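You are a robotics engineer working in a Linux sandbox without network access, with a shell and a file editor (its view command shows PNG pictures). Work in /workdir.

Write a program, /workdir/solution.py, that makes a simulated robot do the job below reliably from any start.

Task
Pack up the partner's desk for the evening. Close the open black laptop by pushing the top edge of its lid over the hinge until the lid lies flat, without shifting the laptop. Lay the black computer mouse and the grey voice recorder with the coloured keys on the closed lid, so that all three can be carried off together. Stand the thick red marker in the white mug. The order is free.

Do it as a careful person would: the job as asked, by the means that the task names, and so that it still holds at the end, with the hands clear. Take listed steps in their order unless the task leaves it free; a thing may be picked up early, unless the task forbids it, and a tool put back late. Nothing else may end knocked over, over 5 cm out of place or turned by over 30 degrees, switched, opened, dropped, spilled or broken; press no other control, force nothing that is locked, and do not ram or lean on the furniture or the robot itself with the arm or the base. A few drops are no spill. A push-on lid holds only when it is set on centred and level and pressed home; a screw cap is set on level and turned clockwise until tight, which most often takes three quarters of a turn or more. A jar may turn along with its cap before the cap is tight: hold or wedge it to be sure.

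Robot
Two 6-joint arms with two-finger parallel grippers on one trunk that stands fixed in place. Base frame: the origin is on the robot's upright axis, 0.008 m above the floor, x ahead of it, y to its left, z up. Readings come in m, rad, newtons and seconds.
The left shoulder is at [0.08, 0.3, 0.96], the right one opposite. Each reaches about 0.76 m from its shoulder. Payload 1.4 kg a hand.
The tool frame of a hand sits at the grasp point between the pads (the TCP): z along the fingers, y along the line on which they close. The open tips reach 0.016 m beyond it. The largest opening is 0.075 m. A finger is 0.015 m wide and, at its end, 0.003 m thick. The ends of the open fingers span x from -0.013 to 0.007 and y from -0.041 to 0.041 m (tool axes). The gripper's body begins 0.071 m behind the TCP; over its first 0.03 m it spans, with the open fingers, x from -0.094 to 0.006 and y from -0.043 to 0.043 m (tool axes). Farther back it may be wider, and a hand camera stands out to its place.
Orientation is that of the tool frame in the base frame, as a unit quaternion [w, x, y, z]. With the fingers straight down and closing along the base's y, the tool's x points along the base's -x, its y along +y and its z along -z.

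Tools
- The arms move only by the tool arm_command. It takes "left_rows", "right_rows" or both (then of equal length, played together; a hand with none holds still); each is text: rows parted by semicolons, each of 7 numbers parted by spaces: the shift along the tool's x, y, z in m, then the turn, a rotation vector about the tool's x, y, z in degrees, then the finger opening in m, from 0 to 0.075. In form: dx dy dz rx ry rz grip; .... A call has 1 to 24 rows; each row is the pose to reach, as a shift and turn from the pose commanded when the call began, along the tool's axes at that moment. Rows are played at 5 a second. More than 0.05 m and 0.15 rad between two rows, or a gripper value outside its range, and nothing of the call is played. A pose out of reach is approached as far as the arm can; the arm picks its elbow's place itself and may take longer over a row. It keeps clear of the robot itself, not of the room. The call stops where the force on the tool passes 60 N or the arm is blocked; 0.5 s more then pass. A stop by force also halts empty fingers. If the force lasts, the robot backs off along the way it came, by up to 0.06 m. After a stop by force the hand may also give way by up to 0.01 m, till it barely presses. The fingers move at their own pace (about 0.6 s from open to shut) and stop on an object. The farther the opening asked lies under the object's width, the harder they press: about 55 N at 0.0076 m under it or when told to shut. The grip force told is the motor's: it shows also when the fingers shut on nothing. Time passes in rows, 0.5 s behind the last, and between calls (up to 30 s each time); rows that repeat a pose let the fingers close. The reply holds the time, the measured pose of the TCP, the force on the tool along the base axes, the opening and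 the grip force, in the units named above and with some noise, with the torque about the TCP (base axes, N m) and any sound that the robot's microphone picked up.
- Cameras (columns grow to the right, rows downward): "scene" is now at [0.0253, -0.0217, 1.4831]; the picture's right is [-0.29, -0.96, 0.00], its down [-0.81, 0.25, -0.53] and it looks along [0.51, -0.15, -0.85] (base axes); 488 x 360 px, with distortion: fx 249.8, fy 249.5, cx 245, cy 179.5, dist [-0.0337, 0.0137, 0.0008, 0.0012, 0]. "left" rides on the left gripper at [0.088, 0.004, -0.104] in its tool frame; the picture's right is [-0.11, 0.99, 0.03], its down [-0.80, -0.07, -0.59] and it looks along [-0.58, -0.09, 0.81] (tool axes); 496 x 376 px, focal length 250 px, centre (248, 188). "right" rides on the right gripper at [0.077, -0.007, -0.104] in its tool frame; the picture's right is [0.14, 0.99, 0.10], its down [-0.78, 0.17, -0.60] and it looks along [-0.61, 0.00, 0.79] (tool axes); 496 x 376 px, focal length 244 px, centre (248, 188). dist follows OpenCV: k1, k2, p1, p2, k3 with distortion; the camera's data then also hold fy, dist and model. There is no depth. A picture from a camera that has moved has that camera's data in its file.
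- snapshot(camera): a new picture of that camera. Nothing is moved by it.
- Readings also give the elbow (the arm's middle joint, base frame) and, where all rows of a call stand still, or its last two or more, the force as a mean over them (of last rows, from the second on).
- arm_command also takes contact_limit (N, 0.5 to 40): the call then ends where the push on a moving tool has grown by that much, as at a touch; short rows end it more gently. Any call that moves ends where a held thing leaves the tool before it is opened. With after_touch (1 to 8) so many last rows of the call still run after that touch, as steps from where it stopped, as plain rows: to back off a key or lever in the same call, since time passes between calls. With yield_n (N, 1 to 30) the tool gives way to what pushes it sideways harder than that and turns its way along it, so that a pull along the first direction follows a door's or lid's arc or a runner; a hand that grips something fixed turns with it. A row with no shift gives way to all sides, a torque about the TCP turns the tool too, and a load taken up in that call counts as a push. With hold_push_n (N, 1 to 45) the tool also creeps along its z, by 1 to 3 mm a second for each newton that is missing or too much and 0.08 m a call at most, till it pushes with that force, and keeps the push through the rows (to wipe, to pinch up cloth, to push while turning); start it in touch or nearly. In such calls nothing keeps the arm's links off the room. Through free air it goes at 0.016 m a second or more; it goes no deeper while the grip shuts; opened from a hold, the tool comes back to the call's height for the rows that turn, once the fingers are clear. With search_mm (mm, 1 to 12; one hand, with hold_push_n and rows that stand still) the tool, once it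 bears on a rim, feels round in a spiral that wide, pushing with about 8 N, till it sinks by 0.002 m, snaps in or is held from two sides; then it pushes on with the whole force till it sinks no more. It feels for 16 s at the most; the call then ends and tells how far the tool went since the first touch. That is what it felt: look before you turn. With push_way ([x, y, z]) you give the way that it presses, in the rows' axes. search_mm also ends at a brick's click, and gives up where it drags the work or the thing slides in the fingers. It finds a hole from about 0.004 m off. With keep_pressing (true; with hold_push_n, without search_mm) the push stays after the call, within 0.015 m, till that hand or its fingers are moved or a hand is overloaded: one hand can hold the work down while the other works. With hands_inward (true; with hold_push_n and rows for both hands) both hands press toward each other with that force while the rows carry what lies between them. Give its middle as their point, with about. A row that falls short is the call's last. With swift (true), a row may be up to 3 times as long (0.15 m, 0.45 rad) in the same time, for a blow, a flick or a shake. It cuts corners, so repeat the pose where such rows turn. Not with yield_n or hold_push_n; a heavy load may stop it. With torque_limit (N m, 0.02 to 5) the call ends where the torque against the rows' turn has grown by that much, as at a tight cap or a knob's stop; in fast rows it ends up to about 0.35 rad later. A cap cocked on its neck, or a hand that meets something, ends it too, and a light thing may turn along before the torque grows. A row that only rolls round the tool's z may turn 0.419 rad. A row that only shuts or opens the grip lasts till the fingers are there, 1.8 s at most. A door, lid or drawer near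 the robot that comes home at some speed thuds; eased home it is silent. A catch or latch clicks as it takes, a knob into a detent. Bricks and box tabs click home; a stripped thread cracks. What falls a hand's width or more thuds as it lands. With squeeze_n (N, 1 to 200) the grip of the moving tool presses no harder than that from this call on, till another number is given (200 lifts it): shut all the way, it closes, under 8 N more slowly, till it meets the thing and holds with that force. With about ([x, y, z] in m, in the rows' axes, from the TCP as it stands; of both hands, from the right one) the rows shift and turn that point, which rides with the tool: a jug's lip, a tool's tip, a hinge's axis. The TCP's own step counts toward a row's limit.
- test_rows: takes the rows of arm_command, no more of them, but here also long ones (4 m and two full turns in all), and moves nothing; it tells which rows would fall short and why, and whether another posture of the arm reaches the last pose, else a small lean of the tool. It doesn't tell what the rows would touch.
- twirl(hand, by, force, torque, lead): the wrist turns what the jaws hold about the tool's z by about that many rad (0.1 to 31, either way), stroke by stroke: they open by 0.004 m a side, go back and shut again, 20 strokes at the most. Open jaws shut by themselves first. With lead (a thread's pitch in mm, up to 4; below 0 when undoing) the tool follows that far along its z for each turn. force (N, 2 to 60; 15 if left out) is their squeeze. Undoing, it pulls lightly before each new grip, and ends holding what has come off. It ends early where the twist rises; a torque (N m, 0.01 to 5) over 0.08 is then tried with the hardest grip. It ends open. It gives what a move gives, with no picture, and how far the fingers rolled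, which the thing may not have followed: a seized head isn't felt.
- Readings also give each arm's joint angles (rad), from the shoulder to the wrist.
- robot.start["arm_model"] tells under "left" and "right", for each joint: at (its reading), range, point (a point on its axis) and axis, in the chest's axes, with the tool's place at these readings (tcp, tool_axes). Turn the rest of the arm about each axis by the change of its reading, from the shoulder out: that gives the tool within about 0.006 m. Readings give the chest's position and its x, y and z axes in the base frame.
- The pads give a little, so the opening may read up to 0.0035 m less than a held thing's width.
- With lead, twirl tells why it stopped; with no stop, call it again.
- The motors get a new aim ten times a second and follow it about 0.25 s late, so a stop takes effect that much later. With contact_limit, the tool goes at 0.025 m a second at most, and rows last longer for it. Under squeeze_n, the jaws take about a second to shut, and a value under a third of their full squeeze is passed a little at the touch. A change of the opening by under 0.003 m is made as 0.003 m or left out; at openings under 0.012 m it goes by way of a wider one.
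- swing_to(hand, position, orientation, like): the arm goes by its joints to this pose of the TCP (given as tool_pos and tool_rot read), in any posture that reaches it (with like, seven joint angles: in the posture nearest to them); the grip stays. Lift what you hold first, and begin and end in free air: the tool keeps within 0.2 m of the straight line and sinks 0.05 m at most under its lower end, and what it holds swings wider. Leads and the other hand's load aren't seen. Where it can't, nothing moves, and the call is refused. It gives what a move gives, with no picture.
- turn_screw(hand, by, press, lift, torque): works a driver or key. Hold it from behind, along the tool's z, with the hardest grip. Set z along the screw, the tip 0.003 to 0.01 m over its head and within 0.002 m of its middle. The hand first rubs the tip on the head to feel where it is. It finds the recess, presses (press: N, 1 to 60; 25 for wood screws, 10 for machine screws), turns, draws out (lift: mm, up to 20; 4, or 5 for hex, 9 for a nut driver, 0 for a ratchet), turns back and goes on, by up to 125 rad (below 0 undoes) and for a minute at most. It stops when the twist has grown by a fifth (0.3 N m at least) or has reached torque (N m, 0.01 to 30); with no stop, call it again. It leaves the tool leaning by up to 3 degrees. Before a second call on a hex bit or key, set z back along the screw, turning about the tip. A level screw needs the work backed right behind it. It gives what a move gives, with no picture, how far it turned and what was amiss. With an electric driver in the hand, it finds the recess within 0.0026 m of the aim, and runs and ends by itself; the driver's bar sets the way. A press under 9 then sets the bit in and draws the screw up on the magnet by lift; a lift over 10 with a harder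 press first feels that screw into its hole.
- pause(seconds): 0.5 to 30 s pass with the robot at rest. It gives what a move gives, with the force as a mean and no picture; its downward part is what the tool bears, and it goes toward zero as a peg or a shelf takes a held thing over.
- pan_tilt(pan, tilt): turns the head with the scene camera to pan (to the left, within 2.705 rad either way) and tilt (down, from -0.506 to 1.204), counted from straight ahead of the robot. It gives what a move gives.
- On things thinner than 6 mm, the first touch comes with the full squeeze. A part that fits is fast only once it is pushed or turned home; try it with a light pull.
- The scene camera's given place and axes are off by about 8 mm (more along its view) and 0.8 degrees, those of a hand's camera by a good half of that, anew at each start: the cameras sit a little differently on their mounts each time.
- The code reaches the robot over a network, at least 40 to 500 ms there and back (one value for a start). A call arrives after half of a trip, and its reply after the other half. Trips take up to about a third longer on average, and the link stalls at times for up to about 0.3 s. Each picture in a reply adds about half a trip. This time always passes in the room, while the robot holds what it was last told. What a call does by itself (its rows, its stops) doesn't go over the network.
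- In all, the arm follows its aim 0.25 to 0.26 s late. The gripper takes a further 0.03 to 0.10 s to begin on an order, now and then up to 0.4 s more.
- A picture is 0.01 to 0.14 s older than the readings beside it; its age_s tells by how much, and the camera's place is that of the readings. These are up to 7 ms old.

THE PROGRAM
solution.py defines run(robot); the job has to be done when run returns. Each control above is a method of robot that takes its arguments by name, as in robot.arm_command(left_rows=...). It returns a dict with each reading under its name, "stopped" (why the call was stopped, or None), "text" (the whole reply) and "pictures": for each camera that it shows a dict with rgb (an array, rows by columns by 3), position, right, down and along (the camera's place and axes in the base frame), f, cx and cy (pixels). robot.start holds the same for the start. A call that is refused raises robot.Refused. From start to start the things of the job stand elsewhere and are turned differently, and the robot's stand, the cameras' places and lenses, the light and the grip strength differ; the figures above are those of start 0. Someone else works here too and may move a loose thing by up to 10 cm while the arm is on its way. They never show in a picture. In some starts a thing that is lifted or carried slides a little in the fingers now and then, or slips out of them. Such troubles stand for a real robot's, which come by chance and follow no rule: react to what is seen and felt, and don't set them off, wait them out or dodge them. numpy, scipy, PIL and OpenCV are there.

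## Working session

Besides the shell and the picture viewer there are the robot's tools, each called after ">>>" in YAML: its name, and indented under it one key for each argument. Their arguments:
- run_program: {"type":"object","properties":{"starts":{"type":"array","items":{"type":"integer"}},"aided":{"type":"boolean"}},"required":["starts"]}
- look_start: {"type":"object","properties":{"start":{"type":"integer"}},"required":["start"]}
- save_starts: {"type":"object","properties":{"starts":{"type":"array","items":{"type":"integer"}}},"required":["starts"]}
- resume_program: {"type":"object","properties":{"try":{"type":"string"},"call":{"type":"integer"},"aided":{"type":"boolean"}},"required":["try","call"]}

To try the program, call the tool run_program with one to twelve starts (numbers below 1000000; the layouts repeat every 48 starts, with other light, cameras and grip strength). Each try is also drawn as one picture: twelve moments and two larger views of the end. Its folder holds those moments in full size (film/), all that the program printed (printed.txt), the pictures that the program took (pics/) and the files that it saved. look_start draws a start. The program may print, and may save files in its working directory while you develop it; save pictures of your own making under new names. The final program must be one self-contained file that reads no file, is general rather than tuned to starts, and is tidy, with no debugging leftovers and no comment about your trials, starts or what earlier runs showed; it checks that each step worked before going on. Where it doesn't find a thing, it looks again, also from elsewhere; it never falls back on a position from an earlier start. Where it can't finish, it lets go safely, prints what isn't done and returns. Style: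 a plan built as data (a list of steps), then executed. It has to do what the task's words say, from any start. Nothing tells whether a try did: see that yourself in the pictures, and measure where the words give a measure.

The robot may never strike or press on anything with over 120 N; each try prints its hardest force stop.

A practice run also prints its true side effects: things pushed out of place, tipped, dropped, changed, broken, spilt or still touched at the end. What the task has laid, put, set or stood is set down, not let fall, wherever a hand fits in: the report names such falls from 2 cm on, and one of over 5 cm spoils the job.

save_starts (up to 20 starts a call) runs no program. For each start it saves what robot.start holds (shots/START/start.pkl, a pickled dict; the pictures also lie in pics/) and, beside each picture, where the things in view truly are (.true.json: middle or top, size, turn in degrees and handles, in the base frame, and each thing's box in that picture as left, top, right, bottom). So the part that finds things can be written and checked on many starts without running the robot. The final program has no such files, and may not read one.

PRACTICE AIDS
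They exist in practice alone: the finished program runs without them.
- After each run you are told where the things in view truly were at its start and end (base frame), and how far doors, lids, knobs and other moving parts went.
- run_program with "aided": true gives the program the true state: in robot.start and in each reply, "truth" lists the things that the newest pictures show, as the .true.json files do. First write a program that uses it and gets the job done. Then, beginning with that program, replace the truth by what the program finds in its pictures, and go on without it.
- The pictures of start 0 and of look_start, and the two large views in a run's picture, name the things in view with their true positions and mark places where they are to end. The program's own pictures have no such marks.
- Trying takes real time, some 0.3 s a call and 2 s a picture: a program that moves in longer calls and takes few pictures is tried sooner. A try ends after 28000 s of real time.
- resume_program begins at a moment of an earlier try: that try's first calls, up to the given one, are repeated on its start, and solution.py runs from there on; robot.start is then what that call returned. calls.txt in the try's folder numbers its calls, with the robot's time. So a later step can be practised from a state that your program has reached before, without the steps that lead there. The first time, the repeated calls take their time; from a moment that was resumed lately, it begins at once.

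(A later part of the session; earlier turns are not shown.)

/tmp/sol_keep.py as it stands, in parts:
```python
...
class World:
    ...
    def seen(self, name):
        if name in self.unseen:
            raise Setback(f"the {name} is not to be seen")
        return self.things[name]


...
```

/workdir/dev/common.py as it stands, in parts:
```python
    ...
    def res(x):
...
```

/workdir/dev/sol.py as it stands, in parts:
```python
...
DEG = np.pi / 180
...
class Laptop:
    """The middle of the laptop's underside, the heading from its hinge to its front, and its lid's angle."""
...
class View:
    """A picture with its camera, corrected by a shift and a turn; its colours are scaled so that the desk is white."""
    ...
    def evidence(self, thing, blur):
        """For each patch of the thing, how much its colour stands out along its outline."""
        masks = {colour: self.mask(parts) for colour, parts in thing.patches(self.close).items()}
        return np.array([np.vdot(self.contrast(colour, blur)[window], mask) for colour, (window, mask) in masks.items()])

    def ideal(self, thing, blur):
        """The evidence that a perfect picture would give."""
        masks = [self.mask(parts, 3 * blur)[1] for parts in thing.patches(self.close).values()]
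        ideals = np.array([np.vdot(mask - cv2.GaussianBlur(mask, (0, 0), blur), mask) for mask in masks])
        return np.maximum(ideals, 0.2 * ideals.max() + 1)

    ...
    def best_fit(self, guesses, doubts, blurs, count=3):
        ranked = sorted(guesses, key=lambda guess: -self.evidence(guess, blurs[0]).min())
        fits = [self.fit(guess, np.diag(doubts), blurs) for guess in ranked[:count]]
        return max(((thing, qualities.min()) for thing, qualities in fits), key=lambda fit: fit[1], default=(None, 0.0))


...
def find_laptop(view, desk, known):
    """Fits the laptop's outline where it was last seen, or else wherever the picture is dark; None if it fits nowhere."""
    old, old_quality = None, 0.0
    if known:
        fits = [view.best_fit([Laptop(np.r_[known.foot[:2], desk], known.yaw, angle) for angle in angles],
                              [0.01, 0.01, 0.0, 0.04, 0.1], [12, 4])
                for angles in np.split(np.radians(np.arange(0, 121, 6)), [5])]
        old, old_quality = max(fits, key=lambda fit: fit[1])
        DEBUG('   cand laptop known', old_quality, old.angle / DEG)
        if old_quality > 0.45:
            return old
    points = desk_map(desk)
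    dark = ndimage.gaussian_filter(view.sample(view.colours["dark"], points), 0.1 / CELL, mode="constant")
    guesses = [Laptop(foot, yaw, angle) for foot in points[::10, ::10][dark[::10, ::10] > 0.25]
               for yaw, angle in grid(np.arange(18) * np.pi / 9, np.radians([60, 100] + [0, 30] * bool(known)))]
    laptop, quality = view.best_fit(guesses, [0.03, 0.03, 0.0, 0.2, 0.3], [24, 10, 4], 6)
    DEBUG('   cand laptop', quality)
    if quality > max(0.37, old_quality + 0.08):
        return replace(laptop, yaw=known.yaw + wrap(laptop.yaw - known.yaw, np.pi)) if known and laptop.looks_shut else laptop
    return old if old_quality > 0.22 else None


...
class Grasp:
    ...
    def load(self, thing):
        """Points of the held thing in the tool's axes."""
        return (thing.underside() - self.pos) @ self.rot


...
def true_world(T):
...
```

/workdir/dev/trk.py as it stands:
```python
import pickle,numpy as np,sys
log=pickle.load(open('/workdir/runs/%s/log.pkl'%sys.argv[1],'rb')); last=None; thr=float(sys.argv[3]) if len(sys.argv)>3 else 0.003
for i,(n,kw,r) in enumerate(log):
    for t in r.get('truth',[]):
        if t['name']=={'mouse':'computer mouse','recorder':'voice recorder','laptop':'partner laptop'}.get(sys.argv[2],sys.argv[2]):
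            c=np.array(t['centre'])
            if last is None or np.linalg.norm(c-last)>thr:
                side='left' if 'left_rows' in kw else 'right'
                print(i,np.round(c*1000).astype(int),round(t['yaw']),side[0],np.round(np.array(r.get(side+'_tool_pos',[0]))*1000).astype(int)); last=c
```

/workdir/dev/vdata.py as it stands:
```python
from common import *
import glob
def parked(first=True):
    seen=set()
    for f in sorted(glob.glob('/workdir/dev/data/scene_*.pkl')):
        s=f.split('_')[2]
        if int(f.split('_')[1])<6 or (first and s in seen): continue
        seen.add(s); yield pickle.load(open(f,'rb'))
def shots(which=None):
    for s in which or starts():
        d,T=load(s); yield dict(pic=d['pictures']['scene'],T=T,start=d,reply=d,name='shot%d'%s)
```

>>> run_program:
  starts: [14,18,20,9,10,11,13,17,21,22]
  aided: true

```text
start 14: the program ran to its end; ended at 461 s after 290 calls; force stops 0; side effects: none; picture: runs/037_start14/film.png
truly, at the start (base frame, m): partner laptop lid middle [0.556, -0.285, 0.895], turned to 105.0 degrees (shut 0.0, open 105.0); computer mouse middle [0.603, 0.098, 0.775], turned 167.0 degrees; partner laptop middle [0.568, -0.133, 0.765], turned 175.0 degrees; voice recorder middle [0.498, 0.094, 0.768], turned -6.0 degrees; marker middle [0.495, 0.25, 0.766], turned 87.0 degrees; mug middle [0.626, 0.25, 0.805], turned -166.0 degrees; partner laptop power key middle [0.411, -0.218, 0.772], slid to -0.0 (shut 0.0, open 0.002); voice recorder record key middle [0.498, 0.09, 0.781], slid to -0.0 (shut 0.0, open 0.002); partner laptop print key middle [0.416, -0.164, 0.772], slid to -0.0 (shut 0.0, open 0.002); voice recorder stop key middle [0.496, 0.068, 0.781],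 slid to -0.0 (shut 0.0, open 0.002); voice recorder play key middle [0.494, 0.046, 0.781], slid to -0.0 (shut 0.0, open 0.002); summons sheet middle [0.786, 0.444, 0.758], its own corners [[0.625, 0.529, 0.758], [0.652, 0.321, 0.758], [0.947, 0.359, 0.758], [0.92, 0.568, 0.758]], 100% lying open
truly, at the end (base frame, m): partner laptop lid middle [0.575, -0.159, 0.779], turned to -0.0 degrees (shut 0.0, open 105.0); computer mouse middle [0.471, -0.15, 0.8], turned -180.0 degrees; partner laptop middle [0.575, -0.16, 0.765], turned 178.0 degrees; voice recorder middle [0.617, -0.164, 0.793], turned -49.0 degrees; marker middle [0.64, 0.257, 0.834], turned 143.0 degrees; mug middle [0.63, 0.249, 0.805], turned -166.0 degrees
truly, parts that move: partner laptop lid turns from 0 (shut) to 105 (open) degrees: 105 at the start, -0 to 105 on the way, -0 at the end; partner laptop power key slides from 0 (shut) to 2 (open) mm: -0 at the start, -0 to -0 on the way, -0 at the end; voice recorder record key slides from 0 (shut) to 2 (open) mm: -0 at the start, -0 to -0 on the way, -0 at the end; partner laptop print key slides from 0 (shut) to 2 (open) mm: -0 at the start, -0 to -0 on the way, -0 at the end; voice recorder stop key slides from 0 (shut) to 2 (open) mm: -0 at the start, -0 to -0 on the way, -0 at the end; voice recorder play key slides from 0 (shut) to 2 (open) mm: -0 at the start, -0 to -0 on the way, -0 at the end
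The desk is packed up.

start 18: the program ran to its end; ended at 418 s after 301 calls; force stops 0; side effects: none; picture: runs/037_start18/film.png
truly, at the start (base frame, m): partner laptop lid middle [0.582, -0.452, 0.884], turned to 105.0 degrees (shut 0.0, open 105.0); computer mouse middle [0.635, 0.104, 0.766], turned -173.0 degrees; partner laptop middle [0.566, -0.3, 0.754], turned -174.0 degrees; voice recorder middle [0.474, 0.084, 0.758], turned 102.0 degrees; marker middle [0.441, 0.219, 0.756], turned -54.0 degrees; mug middle [0.586, 0.319, 0.794], turned 72.0 degrees; partner laptop power key middle [0.427, -0.411, 0.761], slid to -0.0 (shut 0.0, open 0.002); voice recorder record key middle [0.478, 0.084, 0.771], slid to -0.0 (shut 0.0, open 0.002); voice recorder stop key middle [0.5, 0.089, 0.771], slid to -0.0 (shut 0.0, open 0.002); voice recorder play key middle [0.521, 0.094, 0.771], slid to -0.0 (shut 0.0, open 0.002); partner laptop print key middle [0.422, -0.358, 0.761], slid to -0.0 (shut 0.0, open 0.002); mobile phone middle [0.528, -0.858, 0.751], turned -87.0 degrees; summons sheet middle [0.806, 0.403, 0.747], its own corners [[0.648, 0.492, 0.747], [0.669, 0.283, 0.747], [0.964, 0.314, 0.747], [0.943, 0.522, 0.747]], 100% lying open
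truly, at the end (base frame, m): partner laptop lid middle [0.566, -0.299, 0.768], turned to -0.0 degrees (shut 0.0, open 105.0); computer mouse middle [0.457, -0.313, 0.791], turned -169.0 degrees; partner laptop middle [0.566, -0.3, 0.754], turned -174.0 degrees; voice recorder middle [0.614, -0.291, 0.782], turned 50.0 degrees; marker middle [0.59, 0.317, 0.821], turned 41.0 degrees; mug middle [0.586, 0.319, 0.794], turned 72.0 degrees
truly, parts that move: partner laptop lid turns from 0 (shut) to 105 (open) degrees: 105 at the start, 0 to 105 on the way, -0 at the end; partner laptop power key slides from 0 (shut) to 2 (open) mm: -0 at the start, -0 to -0 on the way, -0 at the end; voice recorder record key slides from 0 (shut) to 2 (open) mm: -0 at the start, -0 to -0 on the way, -0 at the end; voice recorder stop key slides from 0 (shut) to 2 (open) mm: -0 at the start, -0 to -0 on the way, -0 at the end; voice recorder play key slides from 0 (shut) to 2 (open) mm: -0 at the start, -0 to -0 on the way, -0 at the end; partner laptop print key slides from 0 (shut) to 2 (open) mm: -0 at the start, -0 to -0 on the way, -0 at the end
Setback: the mouse is no longer where it was seen
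The desk is packed up.

start 20: the program ran to its end; ended at 347 s after 242 calls; force stops 0; side effects: none; picture: runs/037_start20/film.png
truly, at the start (base frame, m): partner laptop lid middle [0.633, -0.288, 0.891], turned to 105.0 degrees (shut 0.0, open 105.0); computer mouse middle [0.569, 0.156, 0.772], turned -26.0 degrees; partner laptop middle [0.694, -0.148, 0.761], turned 157.0 degrees; voice recorder middle [0.424, -0.011, 0.764], turned 125.0 degrees; marker middle [0.28, 0.197, 0.762], turned 89.0 degrees; mug middle [0.46, 0.21, 0.801], turned -56.0 degrees; summons sheet middle [0.465, 0.517, 0.754], its own corners [[0.287, 0.481, 0.754], [0.44, 0.337, 0.754], [0.643, 0.553, 0.754], [0.49, 0.697, 0.754]], 100% lying open; partner laptop print key middle [0.54, -0.128, 0.768], slid to -0.0 (shut 0.0, open 0.002); voice recorder play key middle [0.464, 0.016, 0.777], slid to -0.0 (shut 0.0, open 0.002); voice recorder stop key middle [0.446, 0.004, 0.777], slid to -0.0 (shut 0.0, open 0.002); court diary middle [0.703, 0.378, 0.794], turned -52.0 degrees; voice recorder record key middle [0.428, -0.009, 0.777], slid to -0.0 (shut 0.0, open 0.002); paper stack middle [0.729, 0.39, 0.768], turned -52.0 degrees
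truly, at the end (base frame, m): partner laptop lid middle [0.694, -0.147, 0.775], turned to -0.0 degrees (shut 0.0, open 105.0); computer mouse middle [0.617, -0.042, 0.797], turned -111.0 degrees; partner laptop middle [0.694, -0.148, 0.761], turned 157.0 degrees; voice recorder middle [0.709, -0.202, 0.789], turned 67.0 degrees; marker middle [0.455, 0.239, 0.83], turned 170.0 degrees; mug middle [0.466, 0.21, 0.801], turned -58.0 degrees; summons sheet middle [0.465, 0.517, 0.754], its own corners [[0.287, 0.481, 0.754], [0.439, 0.337, 0.754], [0.643, 0.553, 0.754], [0.491, 0.697, 0.754]], 100% lying open
truly, parts that move: partner laptop lid turns from 0 (shut) to 105 (open) degrees: 105 at the start, -0 to 105 on the way, -0 at the end; partner laptop print key slides from 0 (shut) to 2 (open) mm: -0 at the start, -0 to -0 on the way, -0 at the end; voice recorder play key slides from 0 (shut) to 2 (open) mm: -0 at the start, -0 to -0 on the way, -0 at the end; voice recorder stop key slides from 0 (shut) to 2 (open) mm: -0 at the start, -0 to -0 on the way, -0 at the end; voice recorder record key slides from 0 (shut) to 2 (open) mm: -0 at the start, -0 to -0 on the way, -0 at the end
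The desk is packed up.

start 9: the program ran to its end; ended at 410 s after 283 calls; force stops 0; side effects: none; picture: runs/037_start9/film.png
truly, at the start (base frame, m): partner laptop lid middle [0.582, -0.206, 0.881], turned to 105.0 degrees (shut 0.0, open 105.0); computer mouse middle [0.643, 0.152, 0.762], turned 75.0 degrees; partner laptop middle [0.585, -0.054, 0.751], turned 179.0 degrees; voice recorder middle [0.477, 0.182, 0.755], turned 10.0 degrees; marker middle [0.443, 0.379, 0.753], turned 77.0 degrees; mug middle [0.526, 0.36, 0.791], turned -150.0 degrees; voice recorder record key middle [0.478, 0.178, 0.768], slid to -0.0 (shut 0.0, open 0.002); partner laptop power key middle [0.434, -0.148, 0.758], slid to -0.0 (shut 0.0, open 0.002); voice recorder stop key middle [0.482, 0.156, 0.768], slid to -0.0 (shut 0.0, open 0.002); voice recorder play key middle [0.485, 0.134, 0.768], slid to -0.0 (shut 0.0, open 0.002); partner laptop print key middle [0.435, -0.094, 0.758], slid to -0.0 (shut 0.0, open 0.002)
truly, at the end (base frame, m): partner laptop lid middle [0.585, -0.053, 0.765], turned to -0.0 degrees (shut 0.0, open 105.0); computer mouse middle [0.62, -0.036, 0.786], turned 56.0 degrees; partner laptop middle [0.585, -0.054, 0.751], turned 179.0 degrees; voice recorder middle [0.493, -0.056, 0.779], turned -2.0 degrees; marker middle [0.549, 0.361, 0.813], turned -42.0 degrees; mug middle [0.527, 0.36, 0.791], turned -150.0 degrees
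truly, parts that move: partner laptop lid turns from 0 (shut) to 105 (open) degrees: 105 at the start, -0 to 105 on the way, -0 at the end; voice recorder record key slides from 0 (shut) to 2 (open) mm: -0 at the start, -0 to -0 on the way, -0 at the end; partner laptop power key slides from 0 (shut) to 2 (open) mm: -0 at the start, -0 to -0 on the way, -0 at the end; voice recorder stop key slides from 0 (shut) to 2 (open) mm: -0 at the start, -0 to -0 on the way, -0 at the end; voice recorder play key slides from 0 (shut) to 2 (open) mm: -0 at the start, -0 to -0 on the way, -0 at the end; partner laptop print key slides from 0 (shut) to 2 (open) mm: -0 at the start, -0 to -0 on the way, -0 at the end
The desk is packed up.

start 10: the program ran to its end; ended at 359 s after 275 calls; force stops 0; side effects: none; picture: runs/037_start10/film.png
truly, at the start (base frame, m): partner laptop lid middle [0.553, -0.28, 0.882], turned to 105.0 degrees (shut 0.0, open 105.0); computer mouse middle [0.609, 0.191, 0.764], turned 176.0 degrees; partner laptop middle [0.504, -0.135, 0.751], turned -161.0 degrees; voice recorder middle [0.436, 0.139, 0.755], turned 134.0 degrees; marker middle [0.397, 0.294, 0.753], turned 103.0 degrees; mug middle [0.493, 0.313, 0.791], turned 107.0 degrees; voice recorder play key middle [0.471, 0.172, 0.768], slid to -0.0 (shut 0.0, open 0.002); voice recorder stop key middle [0.455, 0.157, 0.768], slid to -0.0 (shut 0.0, open 0.002); voice recorder record key middle [0.439, 0.142, 0.768], slid to -0.0 (shut 0.0, open 0.002); partner laptop power key middle [0.394, -0.275, 0.758], slid to -0.0 (shut 0.0, open 0.002); partner laptop print key middle [0.377, -0.224, 0.758], slid to -0.0 (shut 0.0, open 0.002); mobile phone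 middle [0.619, -0.724, 0.748], turned -78.0 degrees; summons sheet middle [0.698, 0.564, 0.744], its own corners [[0.527, 0.628, 0.745], [0.581, 0.425, 0.745], [0.868, 0.501, 0.745], [0.815, 0.704, 0.744]], 100% lying open; court diary middle [0.81, 0.307, 0.784], turned -73.0 degrees
truly, at the end (base frame, m): partner laptop lid middle [0.504, -0.134, 0.765], turned to -0.0 degrees (shut 0.0, open 105.0); computer mouse middle [0.496, -0.113, 0.788], turned 22.0 degrees; partner laptop middle [0.504, -0.135, 0.751], turned -161.0 degrees; voice recorder middle [0.403, -0.175, 0.779], turned -164.0 degrees; marker middle [0.515, 0.301, 0.814], turned 59.0 degrees; mug middle [0.503, 0.31, 0.791], turned 108.0 degrees; voice recorder record key middle [0.402, -0.171, 0.792], slid to -0.0 (shut 0.0, open 0.002); voice recorder stop key middle [0.396, -0.15, 0.792], slid to -0.0 (shut 0.0, open 0.002); voice recorder play key middle [0.39, -0.129, 0.792], slid to -0.0 (shut 0.0, open 0.002)
truly, parts that move: partner laptop lid turns from 0 (shut) to 105 (open) degrees: 105 at the start, -0 to 105 on the way, -0 at the end; voice recorder play key slides from 0 (shut) to 2 (open) mm: -0 at the start, -0 to -0 on the way, -0 at the end; voice recorder stop key slides from 0 (shut) to 2 (open) mm: -0 at the start, -0 to -0 on the way, -0 at the end; voice recorder record key slides from 0 (shut) to 2 (open) mm: -0 at the start, -0 to -0 on the way, -0 at the end; partner laptop power key slides from 0 (shut) to 2 (open) mm: -0 at the start, -0 to -0 on the way, -0 at the end; partner laptop print key slides from 0 (shut) to 2 (open) mm: -0 at the start, -0 to -0 on the way, -0 at the end
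The desk is packed up.

start 11: the program ran to its end; ended at 410 s after 302 calls; force stops 0; side effects: none; picture: runs/037_start11/film.png
truly, at the start (base frame, m): partner laptop lid middle [0.518, -0.283, 0.889], turned to 105.0 degrees (shut 0.0, open 105.0); computer mouse middle [0.63, 0.132, 0.772], turned -54.0 degrees; partner laptop middle [0.534, -0.13, 0.76], turned 174.0 degrees; voice recorder middle [0.452, 0.116, 0.764], turned -88.0 degrees; marker middle [0.37, 0.278, 0.762], turned -104.0 degrees; mug middle [0.496, 0.362, 0.8], turned 108.0 degrees; voice recorder play key middle [0.404, 0.115, 0.777], slid to -0.0 (shut 0.0, open 0.002); voice recorder stop key middle [0.426, 0.115, 0.777], slid to -0.0 (shut 0.0, open 0.002); voice recorder record key middle [0.448, 0.116, 0.777], slid to -0.0 (shut 0.0, open 0.002); partner laptop print key middle [0.381, -0.158, 0.766], slid to -0.0 (shut 0.0, open 0.002); summons sheet middle [0.733, 0.536, 0.753], its own corners [[0.564, 0.602, 0.754], [0.614, 0.398, 0.754], [0.902, 0.469, 0.753], [0.852, 0.673, 0.753]], 100% lying open; mobile phone middle [0.634, -0.751, 0.757], turned -79.0 degrees
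truly, at the end (base frame, m): partner laptop lid middle [0.534, -0.128, 0.774], turned to -0.0 degrees (shut 0.0, open 105.0); computer mouse middle [0.436, -0.116, 0.797], turned 177.0 degrees; partner laptop middle [0.534, -0.129, 0.76], turned 174.0 degrees; voice recorder middle [0.563, -0.124, 0.788], turned -4.0 degrees; marker middle [0.511, 0.332, 0.829], turned -62.0 degrees; mug middle [0.508, 0.361, 0.8], turned 109.0 degrees
truly, parts that move: partner laptop lid turns from 0 (shut) to 105 (open) degrees: 105 at the start, -0 to 105 on the way, -0 at the end; voice recorder play key slides from 0 (shut) to 2 (open) mm: -0 at the start, -0 to -0 on the way, -0 at the end; voice recorder stop key slides from 0 (shut) to 2 (open) mm: -0 at the start, -0 to -0 on the way, -0 at the end; voice recorder record key slides from 0 (shut) to 2 (open) mm: -0 at the start, -0 to -0 on the way, -0 at the end; partner laptop print key slides from 0 (shut) to 2 (open) mm: -0 at the start, -0 to -0 on the way, -0 at the end
Setback: the mug is no longer where it was seen
The desk is packed up.

start 13: the program ran to its end; ended at 354 s after 236 calls; force stops 0; side effects: none; picture: runs/037_start13/film.png
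truly, at the start (base frame, m): partner laptop lid middle [0.498, -0.399, 0.894], turned to 100.7 degrees (shut 0.0, open 105.0); computer mouse middle [0.581, 0.028, 0.773], turned 163.0 degrees; partner laptop middle [0.521, -0.256, 0.761], turned 171.0 degrees; voice recorder middle [0.455, 0.048, 0.765], turned 4.0 degrees; marker middle [0.433, 0.208, 0.763], turned -101.0 degrees; mug middle [0.624, 0.151, 0.801], turned 142.0 degrees; partner laptop power key middle [0.358, -0.328, 0.768], slid to -0.0 (shut 0.0, open 0.002); voice recorder record key middle [0.456, 0.044, 0.778], slid to -0.0 (shut 0.0, open 0.002); voice recorder stop key middle [0.457, 0.022, 0.778], slid to -0.0 (shut 0.0, open 0.002); voice recorder play key middle [0.459, 0.0, 0.778], slid to -0.0 (shut 0.0, open 0.002); partner laptop print key middle [0.367, -0.275, 0.768], slid to -0.0 (shut 0.0, open 0.002); mobile phone middle [0.424, -0.871, 0.759], turned -92.0 degrees; summons sheet middle [0.799, 0.364, 0.754], its own corners [[0.648, 0.465, 0.755], [0.653, 0.255, 0.755], [0.95, 0.262, 0.754], [0.945, 0.472, 0.754]], 100% lying open
truly, at the end (base frame, m): partner laptop lid middle [0.521, -0.256, 0.775], turned to -0.0 degrees (shut 0.0, open 105.0); computer mouse middle [0.566, -0.268, 0.798], turned 156.0 degrees; partner laptop middle [0.521, -0.256, 0.761], turned 171.0 degrees; voice recorder middle [0.415, -0.249, 0.789], turned -10.0 degrees; marker middle [0.642, 0.144, 0.824], turned -134.0 degrees; mug middle [0.621, 0.148, 0.801], turned 142.0 degrees; voice recorder play key middle [0.407, -0.297, 0.802], slid to -0.0 (shut 0.0, open 0.002); voice recorder stop key middle [0.411, -0.275, 0.802], slid to -0.0 (shut 0.0, open 0.002); voice recorder record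 key middle [0.415, -0.253, 0.802], slid to -0.0 (shut 0.0, open 0.002)
truly, parts that move: partner laptop lid turns from 0 (shut) to 105 (open) degrees: 100.7 at the start, -0 to 100.7 on the way, -0 at the end; partner laptop power key slides from 0 (shut) to 2 (open) mm: -0 at the start, -0 to -0 on the way, -0 at the end; voice recorder record key slides from 0 (shut) to 2 (open) mm: -0 at the start, -0 to -0 on the way, -0 at the end; voice recorder stop key slides from 0 (shut) to 2 (open) mm: -0 at the start, -0 to -0 on the way, -0 at the end; voice recorder play key slides from 0 (shut) to 2 (open) mm: -0 at the start, -0 to -0 on the way, -0 at the end; partner laptop print key slides from 0 (shut) to 2 (open) mm: -0 at the start, -0 to -0 on the way, -0 at the end
The desk is packed up.

start 17: the program ran to its end; ended at 743 s after 523 calls; force stops 0; side effects: partner laptop was pushed out of place; desk mug was pushed out of place; picture: runs/037_start17/film.png
truly, at the start (base frame, m): partner laptop lid middle [0.553, -0.282, 0.888], turned to 101.5 degrees (shut 0.0, open 105.0); computer mouse middle [0.601, 0.059, 0.768], turned 117.0 degrees; partner laptop middle [0.553, -0.136, 0.756], turned -180.0 degrees; voice recorder middle [0.453, 0.106, 0.76], turned -178.0 degrees; marker middle [0.529, 0.347, 0.758], turned 177.0 degrees; mug middle [0.594, 0.241, 0.796], turned 69.0 degrees; voice recorder play key middle [0.451, 0.154, 0.772], slid to -0.0 (shut 0.0, open 0.002); voice recorder stop key middle [0.452, 0.132, 0.772], slid to -0.0 (shut 0.0, open 0.002); voice recorder record key middle [0.453, 0.11, 0.772], slid to -0.0 (shut 0.0, open 0.002); partner laptop power key middle [0.404, -0.234, 0.763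], slid to -0.0 (shut 0.0, open 0.002); partner laptop print key middle [0.403, -0.18, 0.763], slid to -0.0 (shut 0.0, open 0.002); mobile phone middle [0.562, -0.784, 0.753], turned -87.0 degrees
truly, at the end (base frame, m): partner laptop lid middle [0.461, 0.017, 0.77], turned to -0.0 degrees (shut 0.0, open 105.0); computer mouse middle [0.639, 0.034, 0.774], turned 39.0 degrees; partner laptop middle [0.46, 0.017, 0.756], turned 131.0 degrees; voice recorder middle [0.384, 0.105, 0.784], turned 128.0 degrees; marker middle [0.573, 0.297, 0.825], turned 86.0 degrees; mug middle [0.576, 0.308, 0.796], turned 68.0 degrees; voice recorder play key middle [0.422, 0.134, 0.797], slid to -0.0 (shut 0.0, open 0.002); voice recorder stop key middle [0.405, 0.121, 0.797], slid to -0.0 (shut 0.0, open 0.002); voice recorder record key middle [0.387, 0.107, 0.797], slid to -0.0 (shut 0.0, open 0.002)
truly, parts that move: partner laptop lid turns from 0 (shut) to 105 (open) degrees: 101.5 at the start, -0 to 101.5 on the way, -0 at the end; voice recorder play key slides from 0 (shut) to 2 (open) mm: -0 at the start, -0 to -0 on the way, -0 at the end; voice recorder stop key slides from 0 (shut) to 2 (open) mm: -0 at the start, -0 to -0 on the way, -0 at the end; voice recorder record key slides from 0 (shut) to 2 (open) mm: -0 at the start, -0 to -0 on the way, -0 at the end; partner laptop power key slides from 0 (shut) to 2 (open) mm: -0 at the start, -0 to -0 on the way, -0 at the end; partner laptop print key slides from 0 (shut) to 2 (open) mm: -0 at the start, -0 to -0 on the way, -0 at the end
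Setback: the recorder is no longer where it was seen
Setback: the fingers did not close on the sides of the marker
Not done: lay the mouse on the lid

start 21: the program ran to its end; ended at 748 s after 506 calls; force stops 1, the hardest at 60 N; side effects: marker on the floor; picture: runs/037_start21/film.png
truly, at the start (base frame, m): partner laptop lid middle [0.693, -0.198, 0.883], turned to 105.0 degrees (shut 0.0, open 105.0); computer mouse middle [0.633, 0.208, 0.765], turned -70.0 degrees; partner laptop middle [0.576, -0.099, 0.753], turned -130.0 degrees; voice recorder middle [0.478, 0.187, 0.757], turned -105.0 degrees; marker middle [0.492, 0.392, 0.755], turned -179.0 degrees; mug middle [0.631, 0.365, 0.793], turned 101.0 degrees; voice recorder play key middle [0.432, 0.2, 0.77], slid to -0.0 (shut 0.0, open 0.002); voice recorder stop key middle [0.453, 0.194, 0.77], slid to -0.0 (shut 0.0, open 0.002); partner laptop print key middle [0.513, -0.241, 0.76], slid to -0.0 (shut 0.0, open 0.002); voice recorder record key middle [0.474, 0.188, 0.77], slid to -0.0 (shut 0.0, open 0.002); partner laptop power key middle [0.553, -0.275, 0.76], slid to -0.0 (shut 0.0, open 0.002)
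truly, at the end (base frame, m): partner laptop lid middle [0.573, -0.082, 0.767], turned to -0.0 degrees (shut 0.0, open 105.0); computer mouse middle [0.511, -0.13, 0.79], turned -124.0 degrees; partner laptop middle [0.574, -0.083, 0.753], turned -132.0 degrees; voice recorder middle [0.612, -0.052, 0.781], turned -132.0 degrees; mug middle [0.631, 0.365, 0.793], turned 101.0 degrees
truly, parts that move: partner laptop lid turns from 0 (shut) to 105 (open) degrees: 105 at the start, -0 to 105 on the way, -0 at the end; voice recorder play key slides from 0 (shut) to 2 (open) mm: -0 at the start, -0 to -0 on the way, -0 at the end; voice recorder stop key slides from 0 (shut) to 2 (open) mm: -0 at the start, -0 to -0 on the way, -0 at the end; partner laptop print key slides from 0 (shut) to 2 (open) mm: -0 at the start, -0 to -0 on the way, -0 at the end; voice recorder record key slides from 0 (shut) to 2 (open) mm: -0 at the start, -0 to -0 on the way, -0 at the end; partner laptop power key slides from 0 (shut) to 2 (open) mm: -0 at the start, -0 to -0 on the way, -0 at the end
Setback: the fingers slipped off the lid
Setback: the fingers slipped off the lid
Setback: the fingers slipped off the lid
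Setback: the fingers slipped off the lid
Setback: the fingers slipped off the lid
Setback: the mug is no longer where it was seen
Setback: the mug is no longer where it was seen
Setback: the mug is no longer where it was seen
Setback: stopped in row 3 (left hand): the force on the tool passed its limit at 60 N (the readings are from after the stop); the commanded pose is now the measured one
Setback: the marker is not to be seen
Setback: the marker is not to be seen
Setback: the marker is not to be seen
Setback: the marker is not to be seen
Setback: the marker is not to be seen
Setback: the marker is not to be seen
Not done: stand the marker in the mug

start 22: the program ran to its end; ended at 391 s after 272 calls; force stops 0; side effects: none; picture: runs/037_start22/film.png
truly, at the start (base frame, m): partner laptop lid middle [0.592, -0.199, 0.889], turned to 105.0 degrees (shut 0.0, open 105.0); computer mouse middle [0.568, 0.236, 0.769], turned -119.0 degrees; partner laptop middle [0.549, -0.052, 0.758], turned -164.0 degrees; voice recorder middle [0.426, 0.17, 0.762], turned -117.0 degrees; marker middle [0.413, 0.447, 0.76], turned -63.0 degrees; mug middle [0.521, 0.376, 0.798], turned 98.0 degrees; voice recorder play key middle [0.383, 0.192, 0.775], slid to -0.0 (shut 0.0, open 0.002); voice recorder stop key middle [0.403, 0.182, 0.775], slid to -0.0 (shut 0.0, open 0.002); voice recorder record key middle [0.422, 0.172, 0.775], slid to -0.0 (shut 0.0, open 0.002); partner laptop print key middle [0.418, -0.136, 0.765], slid to -0.0 (shut 0.0, open 0.002); summons sheet middle [0.753, 0.531, 0.751], its own corners [[0.589, 0.61, 0.752], [0.624, 0.403, 0.752], [0.917, 0.452, 0.752], [0.882, 0.659, 0.751]], 100% lying open
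truly, at the end (base frame, m): partner laptop lid middle [0.56, -0.075, 0.772], turned to -0.0 degrees (shut 0.0, open 105.0); computer mouse middle [0.594, -0.083, 0.793], turned -133.0 degrees; partner laptop middle [0.56, -0.076, 0.758], turned -169.0 degrees; voice recorder middle [0.469, -0.105, 0.786], turned -171.0 degrees; marker middle [0.54, 0.356, 0.821], turned 139.0 degrees; mug middle [0.527, 0.378, 0.798], turned 101.0 degrees
truly, parts that move: partner laptop lid turns from 0 (shut) to 105 (open) degrees: 105 at the start, -0 to 105 on the way, -0 at the end; voice recorder play key slides from 0 (shut) to 2 (open) mm: -0 at the start, -0 to -0 on the way, -0 at the end; voice recorder stop key slides from 0 (shut) to 2 (open) mm: -0 at the start, -0 to -0 on the way, -0 at the end; voice recorder record key slides from 0 (shut) to 2 (open) mm: -0 at the start, -0 to -0 on the way, -0 at the end; partner laptop print key slides from 0 (shut) to 2 (open) mm: -0 at the start, -0 to -0 on the way, -0 at the end
The desk is packed up.
```

```bash
cd /workdir/dev && R=../runs/037_start17 && python3 trk.py 037_start17 laptop 0.004 | head -30; grep -v -e snap -e cand -e 'red in' -e sink $R/debug.txt | sed -n '/STEP shut/,/STEP lay/p' | cut -c1-130 | head -75
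```

```text
0 [ 553 -136  756] -180 r [ 330 -527  888]
99 [ 550 -149  756] -177 l [428 -36 849]
102 [ 556 -164  756] -175 l [441 -63 838]
121 [567  -9 756] 165 r [505  14 893]
122 [563  60 756] 163 r [496  82 882]
123 [560  73 756] 163 r [488  92 876]
506 [460  17 756] 131 l [611  32 802]
  # STEP shut the laptop
  # plan right 0.3433 [33.12 40.16  0.55]
  #    held [ 5. -1.  5.] [ 0.  -0.8 -8.9]
  # miss 0.0
  #    held [ 2. -3.  4.] [  0.   -1.9 -13.3]
  #    lid 100 [-0. -1.] [-4.  0. -3.] 1 101.4
  #    lid 100 [-1. -1.] [-6.  0. -6.] 2 101.4
  #    held [ 1. -3.  2.] [ -0.5  -4.5 -21.5]
  #    lid 100 [-1. -1.] [-9.  0. -8.] 3 101.4
  #    lid 100 [-2. -1.] [-12.  -0. -11.] 4 101.4
  #    held [-2. -2. -3.] [ -0.5  -7.7 -29.4]
  #    lid 100 [-2. -1.] [-14.  -0. -13.] 5 101.3
  #    lid 100 [-3. -1.] [-17.  -0. -15.] 6 101.2
  #    held [-4. -2. -6.] [ -0.7 -10.2 -31.7]
  #    lid 100 [-3. -1.] [-20.  -0. -17.] 7 101.1
  #    lid 98 [-4. -1.] [-24.  -0. -18.] 0 98.6
  #    lid 93 [-5. -0.] [-20.  -0. -18.] 0 94.1
  #    lid 87 [-7. -1.] [-16.   0. -18.] 0 87.8
  #    lid 80 [-7. -1.] [-15.   0. -18.] 0 81.4
  #    lid 76 [-7. -1.] [-13.  -0. -20.] 0 78.0
  #    lid 73 [-8. -1.] [ -9.   0. -22.] 0 75.8
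  #    lid 72 [-13.  -0.] [ -8.   0. -25.] 0 74.2
  #    held [-4. -3. -5.] [ -0.7 -12.3 -31.3]
  #    lid 69 [-15.   0.] [ -5.   0. -26.] 0 71.9
  #    lid 65 [-15.   0.] [ -4.   1. -26.] 0 68.0
  #    lid 58 [-16.   1.] [ -2.   1. -25.] 0 61.0
  #    lid 51 [-16.   2.] [ -1.   1. -24.] 0 54.2
  #    held [-4. -1. -6.] [ -0.5  -8.8 -31.6]
  #    lid 48 [-14.   3.] [  2.   1. -23.] 0 50.6
  #    held [-4. -2. -6.] [ -0.6 -11.4 -31.4]
  #    lid 45 [-33.   6.] [  8.   0. -24.] 0 47.5
  #    lid 44 [-33.   7.] [  6.  -0. -26.] 0 46.2
  #    lid 43 [-33.   6.] [  6.   0. -28.] 0 45.2
  #    lid 41 [-32.   7.] [  7.   1. -27.] 0 42.8
  # survey L(-3,0,-1|-0 a0.1/42.7) rec(0,0,-1|3) mug(-2,0,-1|1) mar(-7,-2,-1|1) mou(-4,-2,-1|-2)
  # STEP shut the laptop
  # plan left 0.1866 None
  # miss 0.035
  #    lid 0 [-18. -25.] [ 1.  0. -8.] 1 42.6
  #    lid 0 [ -6. -14.] [ 1.  1. -9.] 0 42.6
  #    lid 0 [-10. -17.] [  2.   1. -11.] 1 42.6
  #    lid 0 [ -9. -15.] [  1.   1. -14.] 2 42.6
  #    lid 0 [ -9. -15.] [  1.   1. -17.] 3 42.5
  # survey L(-3,-1,-1|-0 a0.5/42.5) rec(0,0,-1|3) mug(-1,0,-1|1) mar(-4,-2,-1|-1) mou(-3,-2,-1|-4)
  # STEP lay the voice recorder on the lid
  # STEP shut the laptop
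  # plan left 0.2172 None
  # miss 0.0092
  #    lid 32 [-3.  3.] [-1. -0. -3.] 1 34.3
  #    lid 32 [-3.  4.] [-2. -1. -7.] 2 34.2
  #    lid 32 [-3.  4.] [ -3.  -1. -11.] 3 34.2
  #    lid 32 [-3.  4.] [ -4.  -1. -15.] 4 34.2
  #    lid 32 [-3.  4.] [ -5.  -1. -19.] 5 34.2
  #    lid 30 [-3.  5.] [ -6.   0. -21.] 0 32.9
  #    lid 28 [-3.  8.] [ -5.   1. -21.] 0 30.3
  #    lid 24 [-3.  9.] [ -4.   1. -21.] 0 27.0
  #    lid 21 [-2.  8.] [ -2.   1. -21.] 0 23.1
  #    lid 16 [-1.  8.] [ -0.   1. -21.] 0 18.3
  #    lid 11 [0. 8.] [  0.   1. -20.] 0 13.4
  #    lid 7 [0. 8.] [ -0.   0. -21.] 0 9.1
  #    lid 2 [-1.  8.] [ -0.   0. -22.] 0 4.7
  #    lid 0 [-1.  9.] [ -0.   1. -22.] 0 0.8
  #    lid 0 [-2. 10.] [ -0.  -0. -23.] 0 -0.0
  #    lid 0 [-2. 10.] [  0.  -0. -25.] 1 -0.0
  #    lid 0 [-3. 10.] [ -0.  -0. -27.] 2 -0.0
  #    lid 0 [-3. 12.] [ -0.  -0. -28.] 0 -0.0
  #    lid 0 [-2. 13.] [  0.  -1. -30.] 1 -0.0
  #    lid 0 [-3. 13.] [  0.  -1. -33.] 2 -0.0
  #    lid 0 [-3. 13.] [  0.  -1. -36.] 3 -0.0
  # survey L(0,-1,-1|-1 a0.0/-0.0) rec(3,-3,-1|-2) mug(0,0,-1|-2) mar(0,-8,-8|-20) mou(-64,-145,6|36) unseen {'mouse'}
  # STEP lay the voice recorder on the lid
```

View /workdir/runs/037_start17/film.png

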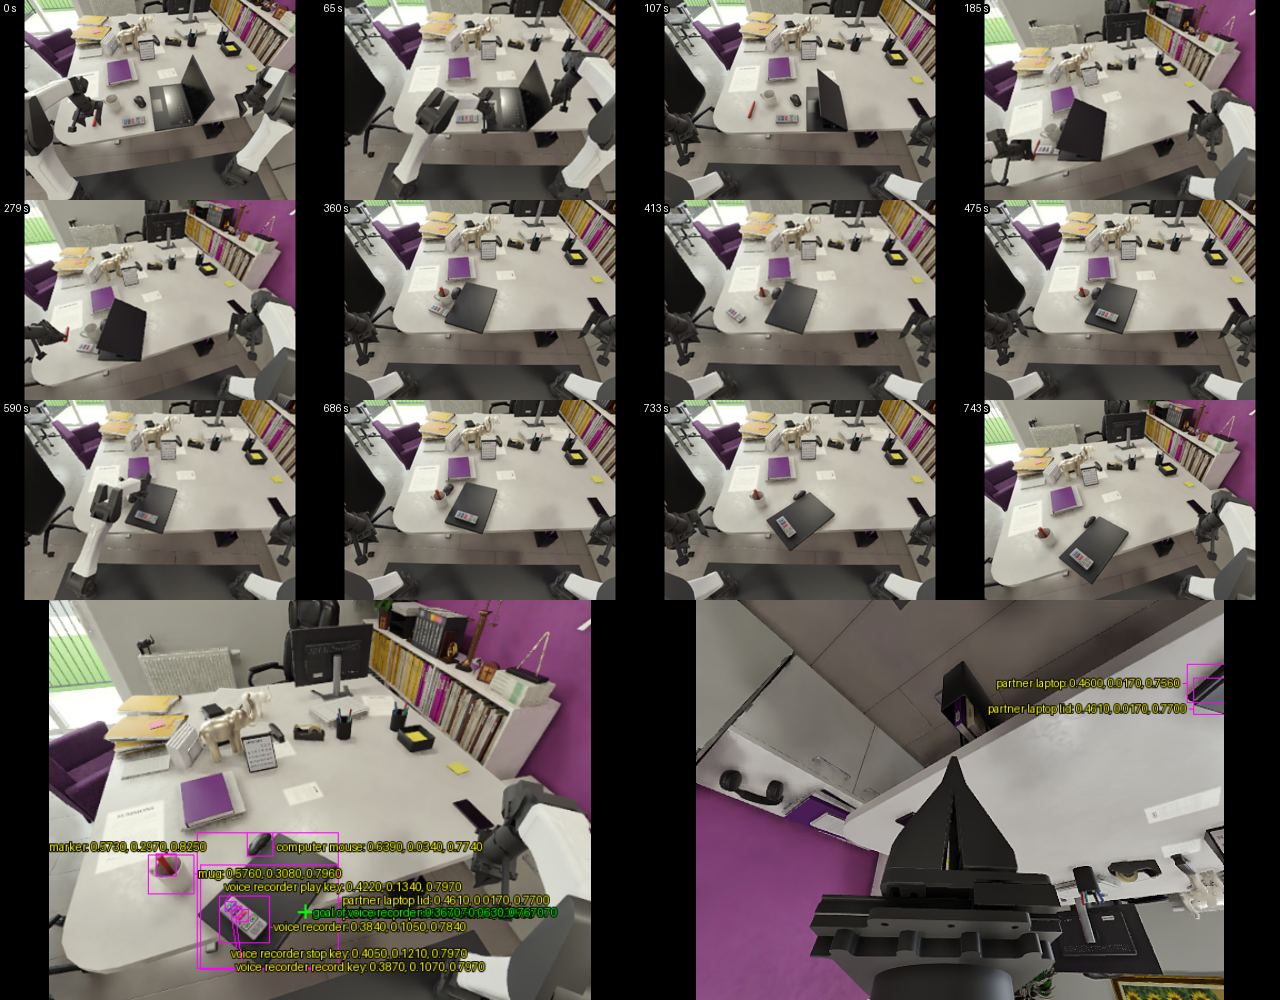

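```bash
cd /workdir/dev && cat vt5.py collect.py; grep -n -B8 'a0.1/42.7' ../runs/037_start17/debug.txt | cut -c1-120 | grep -e snap -e laptop; grep -h 'survey' ../runs/0{26,27,28,29,37}_*/debug.txt | grep -o 'a[0-9.]*/[-0-9.]*' | tr -d a | awk -F/ '{d=$1-$2; if (d>5||d<-5) print}' | tr '\n' ' '
```

```text
# replays the scene pictures of runs through Eyes.survey
from vdata import *
import sol,time,sys,glob
from sol import *
out=[]
sol.DEBUG=lambda *a: out.append(' '.join(str(np.round(x,2)) if not isinstance(x,str) else x.strip().replace('cand ','') for x in a))
class Rb:
    def pan_tilt(s,**k): pass
    def snapshot(s,camera): return {'pictures':{camera:s.d['pic']}}
Eyes.GLANCES=Eyes.GLANCES[:1]
for run in sys.argv[1:]:
    eyes=None
    for f in sorted(glob.glob('data/scene_%s_*.pkl'%run)):
        d=pickle.load(open(f,'rb')); sol.TRUTH.clear(); sol.TRUTH.update(d['T'])
        if not eyes:
            r=Rb(); r.start=d['start']; eyes=Eyes(r,World(true_world(d['T']).desk))
        r.d=d; out.clear(); t=time.time()
        try: eyes.survey()
        except Setback as e: out.append(str(e))
        print(d['name'],'%.0fs'%(time.time()-t),'; '.join(out).replace('cand ',''),flush=True)
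# collects scene / hand snapshots with truth from run logs into data/*.pkl
from common import *
import glob,os
os.makedirs('data',exist_ok=True)
for f in sorted(glob.glob('/workdir/runs/*/log.pkl')):
    run=f.split('/')[-2]
    if os.path.exists('data/'+run+'.done'): continue
    try: log=pickle.load(open(f,'rb'))
    except Exception as e: print(run,e); continue
    if not isinstance(log[0],tuple) or len(log[0])<3 or 'truth' not in log[0][2]: continue
    T={}; last=log[0][2]; start={k:v for k,v in last.items() if k not in('truth','text')}
    start['pictures']={k:{a:b for a,b in p.items() if a!='rgb'} for k,p in start['pictures'].items()}
    for i,(n,kw,r) in enumerate(log):
        T.update({t['name']:t for t in r.get('truth',[])})
        if 'left_tool_pos' in r: last=r
        if n=='snapshot':
            c=kw['camera']
            pickle.dump(dict(pic=r['pictures'][c],T=dict(T),start=start,reply={k:v for k,v in last.items() if k not in('pictures','truth','text')},name='%s_%03d'%(run,i)),open('data/%s_%s_%03d.pkl'%(c,run,i),'wb'))
    open('data/'+run+'.done','w')
99.9/105.0 97.5/103.4 0.1/42.7 0.1/42.7 0.5/42.5 99.1/105.0 0.2/35.5 0.7/34.9 0.2/33.9 0.2/32.3 0.0/31.0 0.8/30.2 0.2/30.2 0.2/30.2 0.2/30.2 0.0/41.7 
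```

```bash
cd /workdir/dev && python3 collect.py; cat vdata.py | head -20; grep -l -e 'a0.[0-9]/[34]' ../runs/0{26,27,28,29,37}_*/debug.txt; for r in 17 21; do grep -e 'snap.*scene' -e 'cand laptop' -e 'survey' ../runs/037_start$r/debug.txt | sed 's/  #  *//; s/ rec(.*//; s/cand laptop//' | tr '\n' ' ' | sed 's/survey L([^)]*)/&\n/g' | grep -e '/[1-9][0-9]\.' | cut -c1-170 | head -8; done
```

```text
from common import *
import glob
def parked(first=True):
    seen=set()
    for f in sorted(glob.glob('/workdir/dev/data/scene_*.pkl')):
        s=f.split('_')[2]
        if int(f.split('_')[1])<6 or (first and s in seen): continue
        seen.add(s); yield pickle.load(open(f,'rb'))
def shots(which=None):
    for s in which or starts():
        d,T=load(s); yield dict(pic=d['pictures']['scene'],T=T,start=d,reply=d,name='shot%d'%s)
../runs/037_start14/debug.txt
../runs/037_start17/debug.txt
../runs/037_start21/debug.txt
../runs/037_start22/debug.txt
 snap 97 scene  known 0.46062696 0.0648 survey L(-3,0,-1|-0 a0.1/42.7)
 snap 118 scene  known 0.4199163 0.5309  0.40332228 survey L(-3,-1,-1|-0 a0.5/42.5)
 snap 129 scene  known -0.0077708545 68.4345  0.47489733 snap 131 scene  known 0.46623462 30.9334 snap 133 scene  known 0.47094002 32.6037 survey L(-1,0,-1|-1 a32.1/34.3)
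 snap 154 scene  known 0.464325 31.574 snap 156 scene  known 0.4575718 30.8047 snap 158 scene  known 0.45988137 32.8138 survey L(-1,-1,-1|-1 a31.6/34.3)
 snap 187 scene  known 0.46387458 32.4828 snap 189 scene  known 0.45686215 30.6887 snap 191 scene  known 0.45794955 32.3539 survey L(0,0,-1|-0 a32.5/34.3)
 snap 216 scene snap 240 scene  known 0.46413127 31.5978 snap 242 scene  known 0.45711926 32.0799 snap 244 scene  known 0.4604842 32.4359 survey L(-1,-1,-1|-1 a31.6/34.3)
 snap 111 scene  known 0.55623835 0.2419 survey L(1,2,-1|-0 a0.2/35.5)
 snap 120 scene  known 0.55233485 0.7235 survey L(1,1,-1|-1 a0.7/34.9)
 snap 130 scene  known 0.55969197 0.1672 survey L(0,2,-1|-0 a0.2/33.9)
 snap 139 scene  known 0.5678574 0.1676 survey L(-1,1,-1|-0 a0.2/32.3)
 snap 148 scene  known 0.57019997 0.0185 survey L(1,1,-1|-0 a0.0/31.0)
 snap 158 scene  known 0.5652237 29.6876 survey L(-2,-1,-1|0 a29.7/30.2)
 snap 181 scene snap 196 scene  known 0.568348 0.7886 survey L(1,1,-1|-0 a0.8/30.2)
 snap 221 scene snap 236 scene  known 0.5749486 0.1772 survey L(1,1,-1|-0 a0.2/30.2)
```

```bash
cd /workdir/dev && cat > lap_stat.py <<'EOF'
from vdata import *
import sol,re,sys,os
from sol import *
sol.DEBUG=lambda *a:None
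def surveys():
    for f in sorted(glob.glob('/workdir/runs/0[23]*/debug.txt')):
        run=f.split('/')[-2]
        if int(run[:3])<26: continue
        L=open(f).read().splitlines()
        for a,b in zip(L,L[1:]):
            if 'snap' in a and 'scene' in a and 'cand laptop' in b:
                p='data/scene_%s_%03d.pkl'%(run,int(a.split()[2]))
                if os.path.exists(p): yield run,p
def one(p):
    d=pickle.load(open(p,'rb')); w=true_world(d['T']); v=View(d['pic'],np.zeros(6),w.desk,2); k=w.laptop; res=[]
    for angles in np.split(np.radians(np.arange(0,121,6)),[3,10]):
        l,q=v.best_fit([Laptop(k.foot,k.yaw,a) for a in angles],[0.01,0.01,0,0.04,0.1],[12,4],1)
        res.append([l.angle/DEG,q]+[x for b in (4,12,24) for x in (v.evidence(l,b)[0],v.ideal(l,b)[0])])
    return d['name'],k.angle/DEG,np.array(res)
if __name__=='__main__':
    todo=[];seen={}
    for run,p in surveys():
        d=pickle.load(open(p,'rb')); a=round(d['T']['partner laptop lid']['now']/8)
        on=sum(d['T'].get(n,{}).get('foot_top_z',[0])[0]>d['T']['partner laptop']['foot_top_z'][0]+0.015 for n in('computer mouse','voice recorder'))
        key=(run.split('_')[1],a,on)
        if key not in seen: seen[key]=1; todo.append(p)
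    from multiprocessing import Pool
    R=Pool(2).map(one,todo); pickle.dump(R,open('lap_stat.pkl','wb')); print(len(R))
EOF
time python3 lap_stat.py; python3 - <<'EOF'
import pickle,numpy as np
R=pickle.load(open('/workdir/dev/lap_stat.pkl','rb'))
stats={'q':lambda r:r[:,1],'e4':lambda r:r[:,2],'e12':lambda r:r[:,4],'e24':lambda r:r[:,6],'c4':lambda r:r[:,2]/r[:,3]**.5,'c12':lambda r:r[:,4]/r[:,5]**.5,'c24':lambda r:r[:,6]/r[:,7]**.5}
for n,f in stats.items():
    M=[]
    for name,a,r in R:
        ok=abs(r[:,0]-a)<8; s=f(r)
        if not ok.any():
            if n=='q': print('none',name,a,r[:,0].round())
            continue
        if (~ok).any(): M.append((s[ok].max()/s[~ok].max()-1,name[4:],round(a),round(r[~ok][s[~ok].argmax(),0])))
    M.sort(); print(n,' '.join('%.3f %s %d>%d;'%m for m in M[:7]).replace('start',''))
EOF
```

```text
150
q -0.081 22_084 42>0; -0.039 34_094 37>0; -0.037 17_097 43>3; -0.014 1_087 38>19; 0.006 21_111 36>1; 0.020 11_099 44>0; 0.021 5_188 39>0;
e4 -0.178 17_362 0>98; -0.169 20_153 0>90; -0.168 20_118 0>90; -0.150 20_239 0>90; -0.137 17_296 0>98; -0.086 7_198 0>73; -0.086 7_166 0>73;
e12 -0.064 20_153 0>90; -0.063 20_118 0>90; -0.056 20_239 0>90; -0.054 17_362 0>98; -0.037 17_296 0>98; -0.031 21_355 0>52; -0.022 7_198 0>73;
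e24 -0.026 20_118 0>90; -0.025 20_153 0>90; -0.021 20_239 0>90; -0.014 17_362 0>98; -0.013 21_355 0>52; -0.009 7_198 0>73; -0.008 7_166 0>73;
c4 -0.060 17_362 0>98; -0.028 20_118 0>90; -0.027 20_153 0>90; -0.014 22_084 42>0; -0.011 17_296 0>98; -0.004 20_239 0>90; 0.010 5_382 0>51;
c12 0.017 21_355 0>52; 0.019 17_362 0>98; 0.023 20_118 0>90; 0.027 20_153 0>90; 0.031 26_145 0>50; 0.031 26_177 0>50; 0.033 21_395 0>52;
c24 0.010 21_355 0>52; 0.020 21_395 0>52; 0.021 20_118 0>90; 0.022 26_145 0>50; 0.023 26_177 0>50; 0.023 8_249 0>47; 0.024 8_173 0>47;
real	0m26.446s
user	0m46.821s
sys	0m1.366s
```

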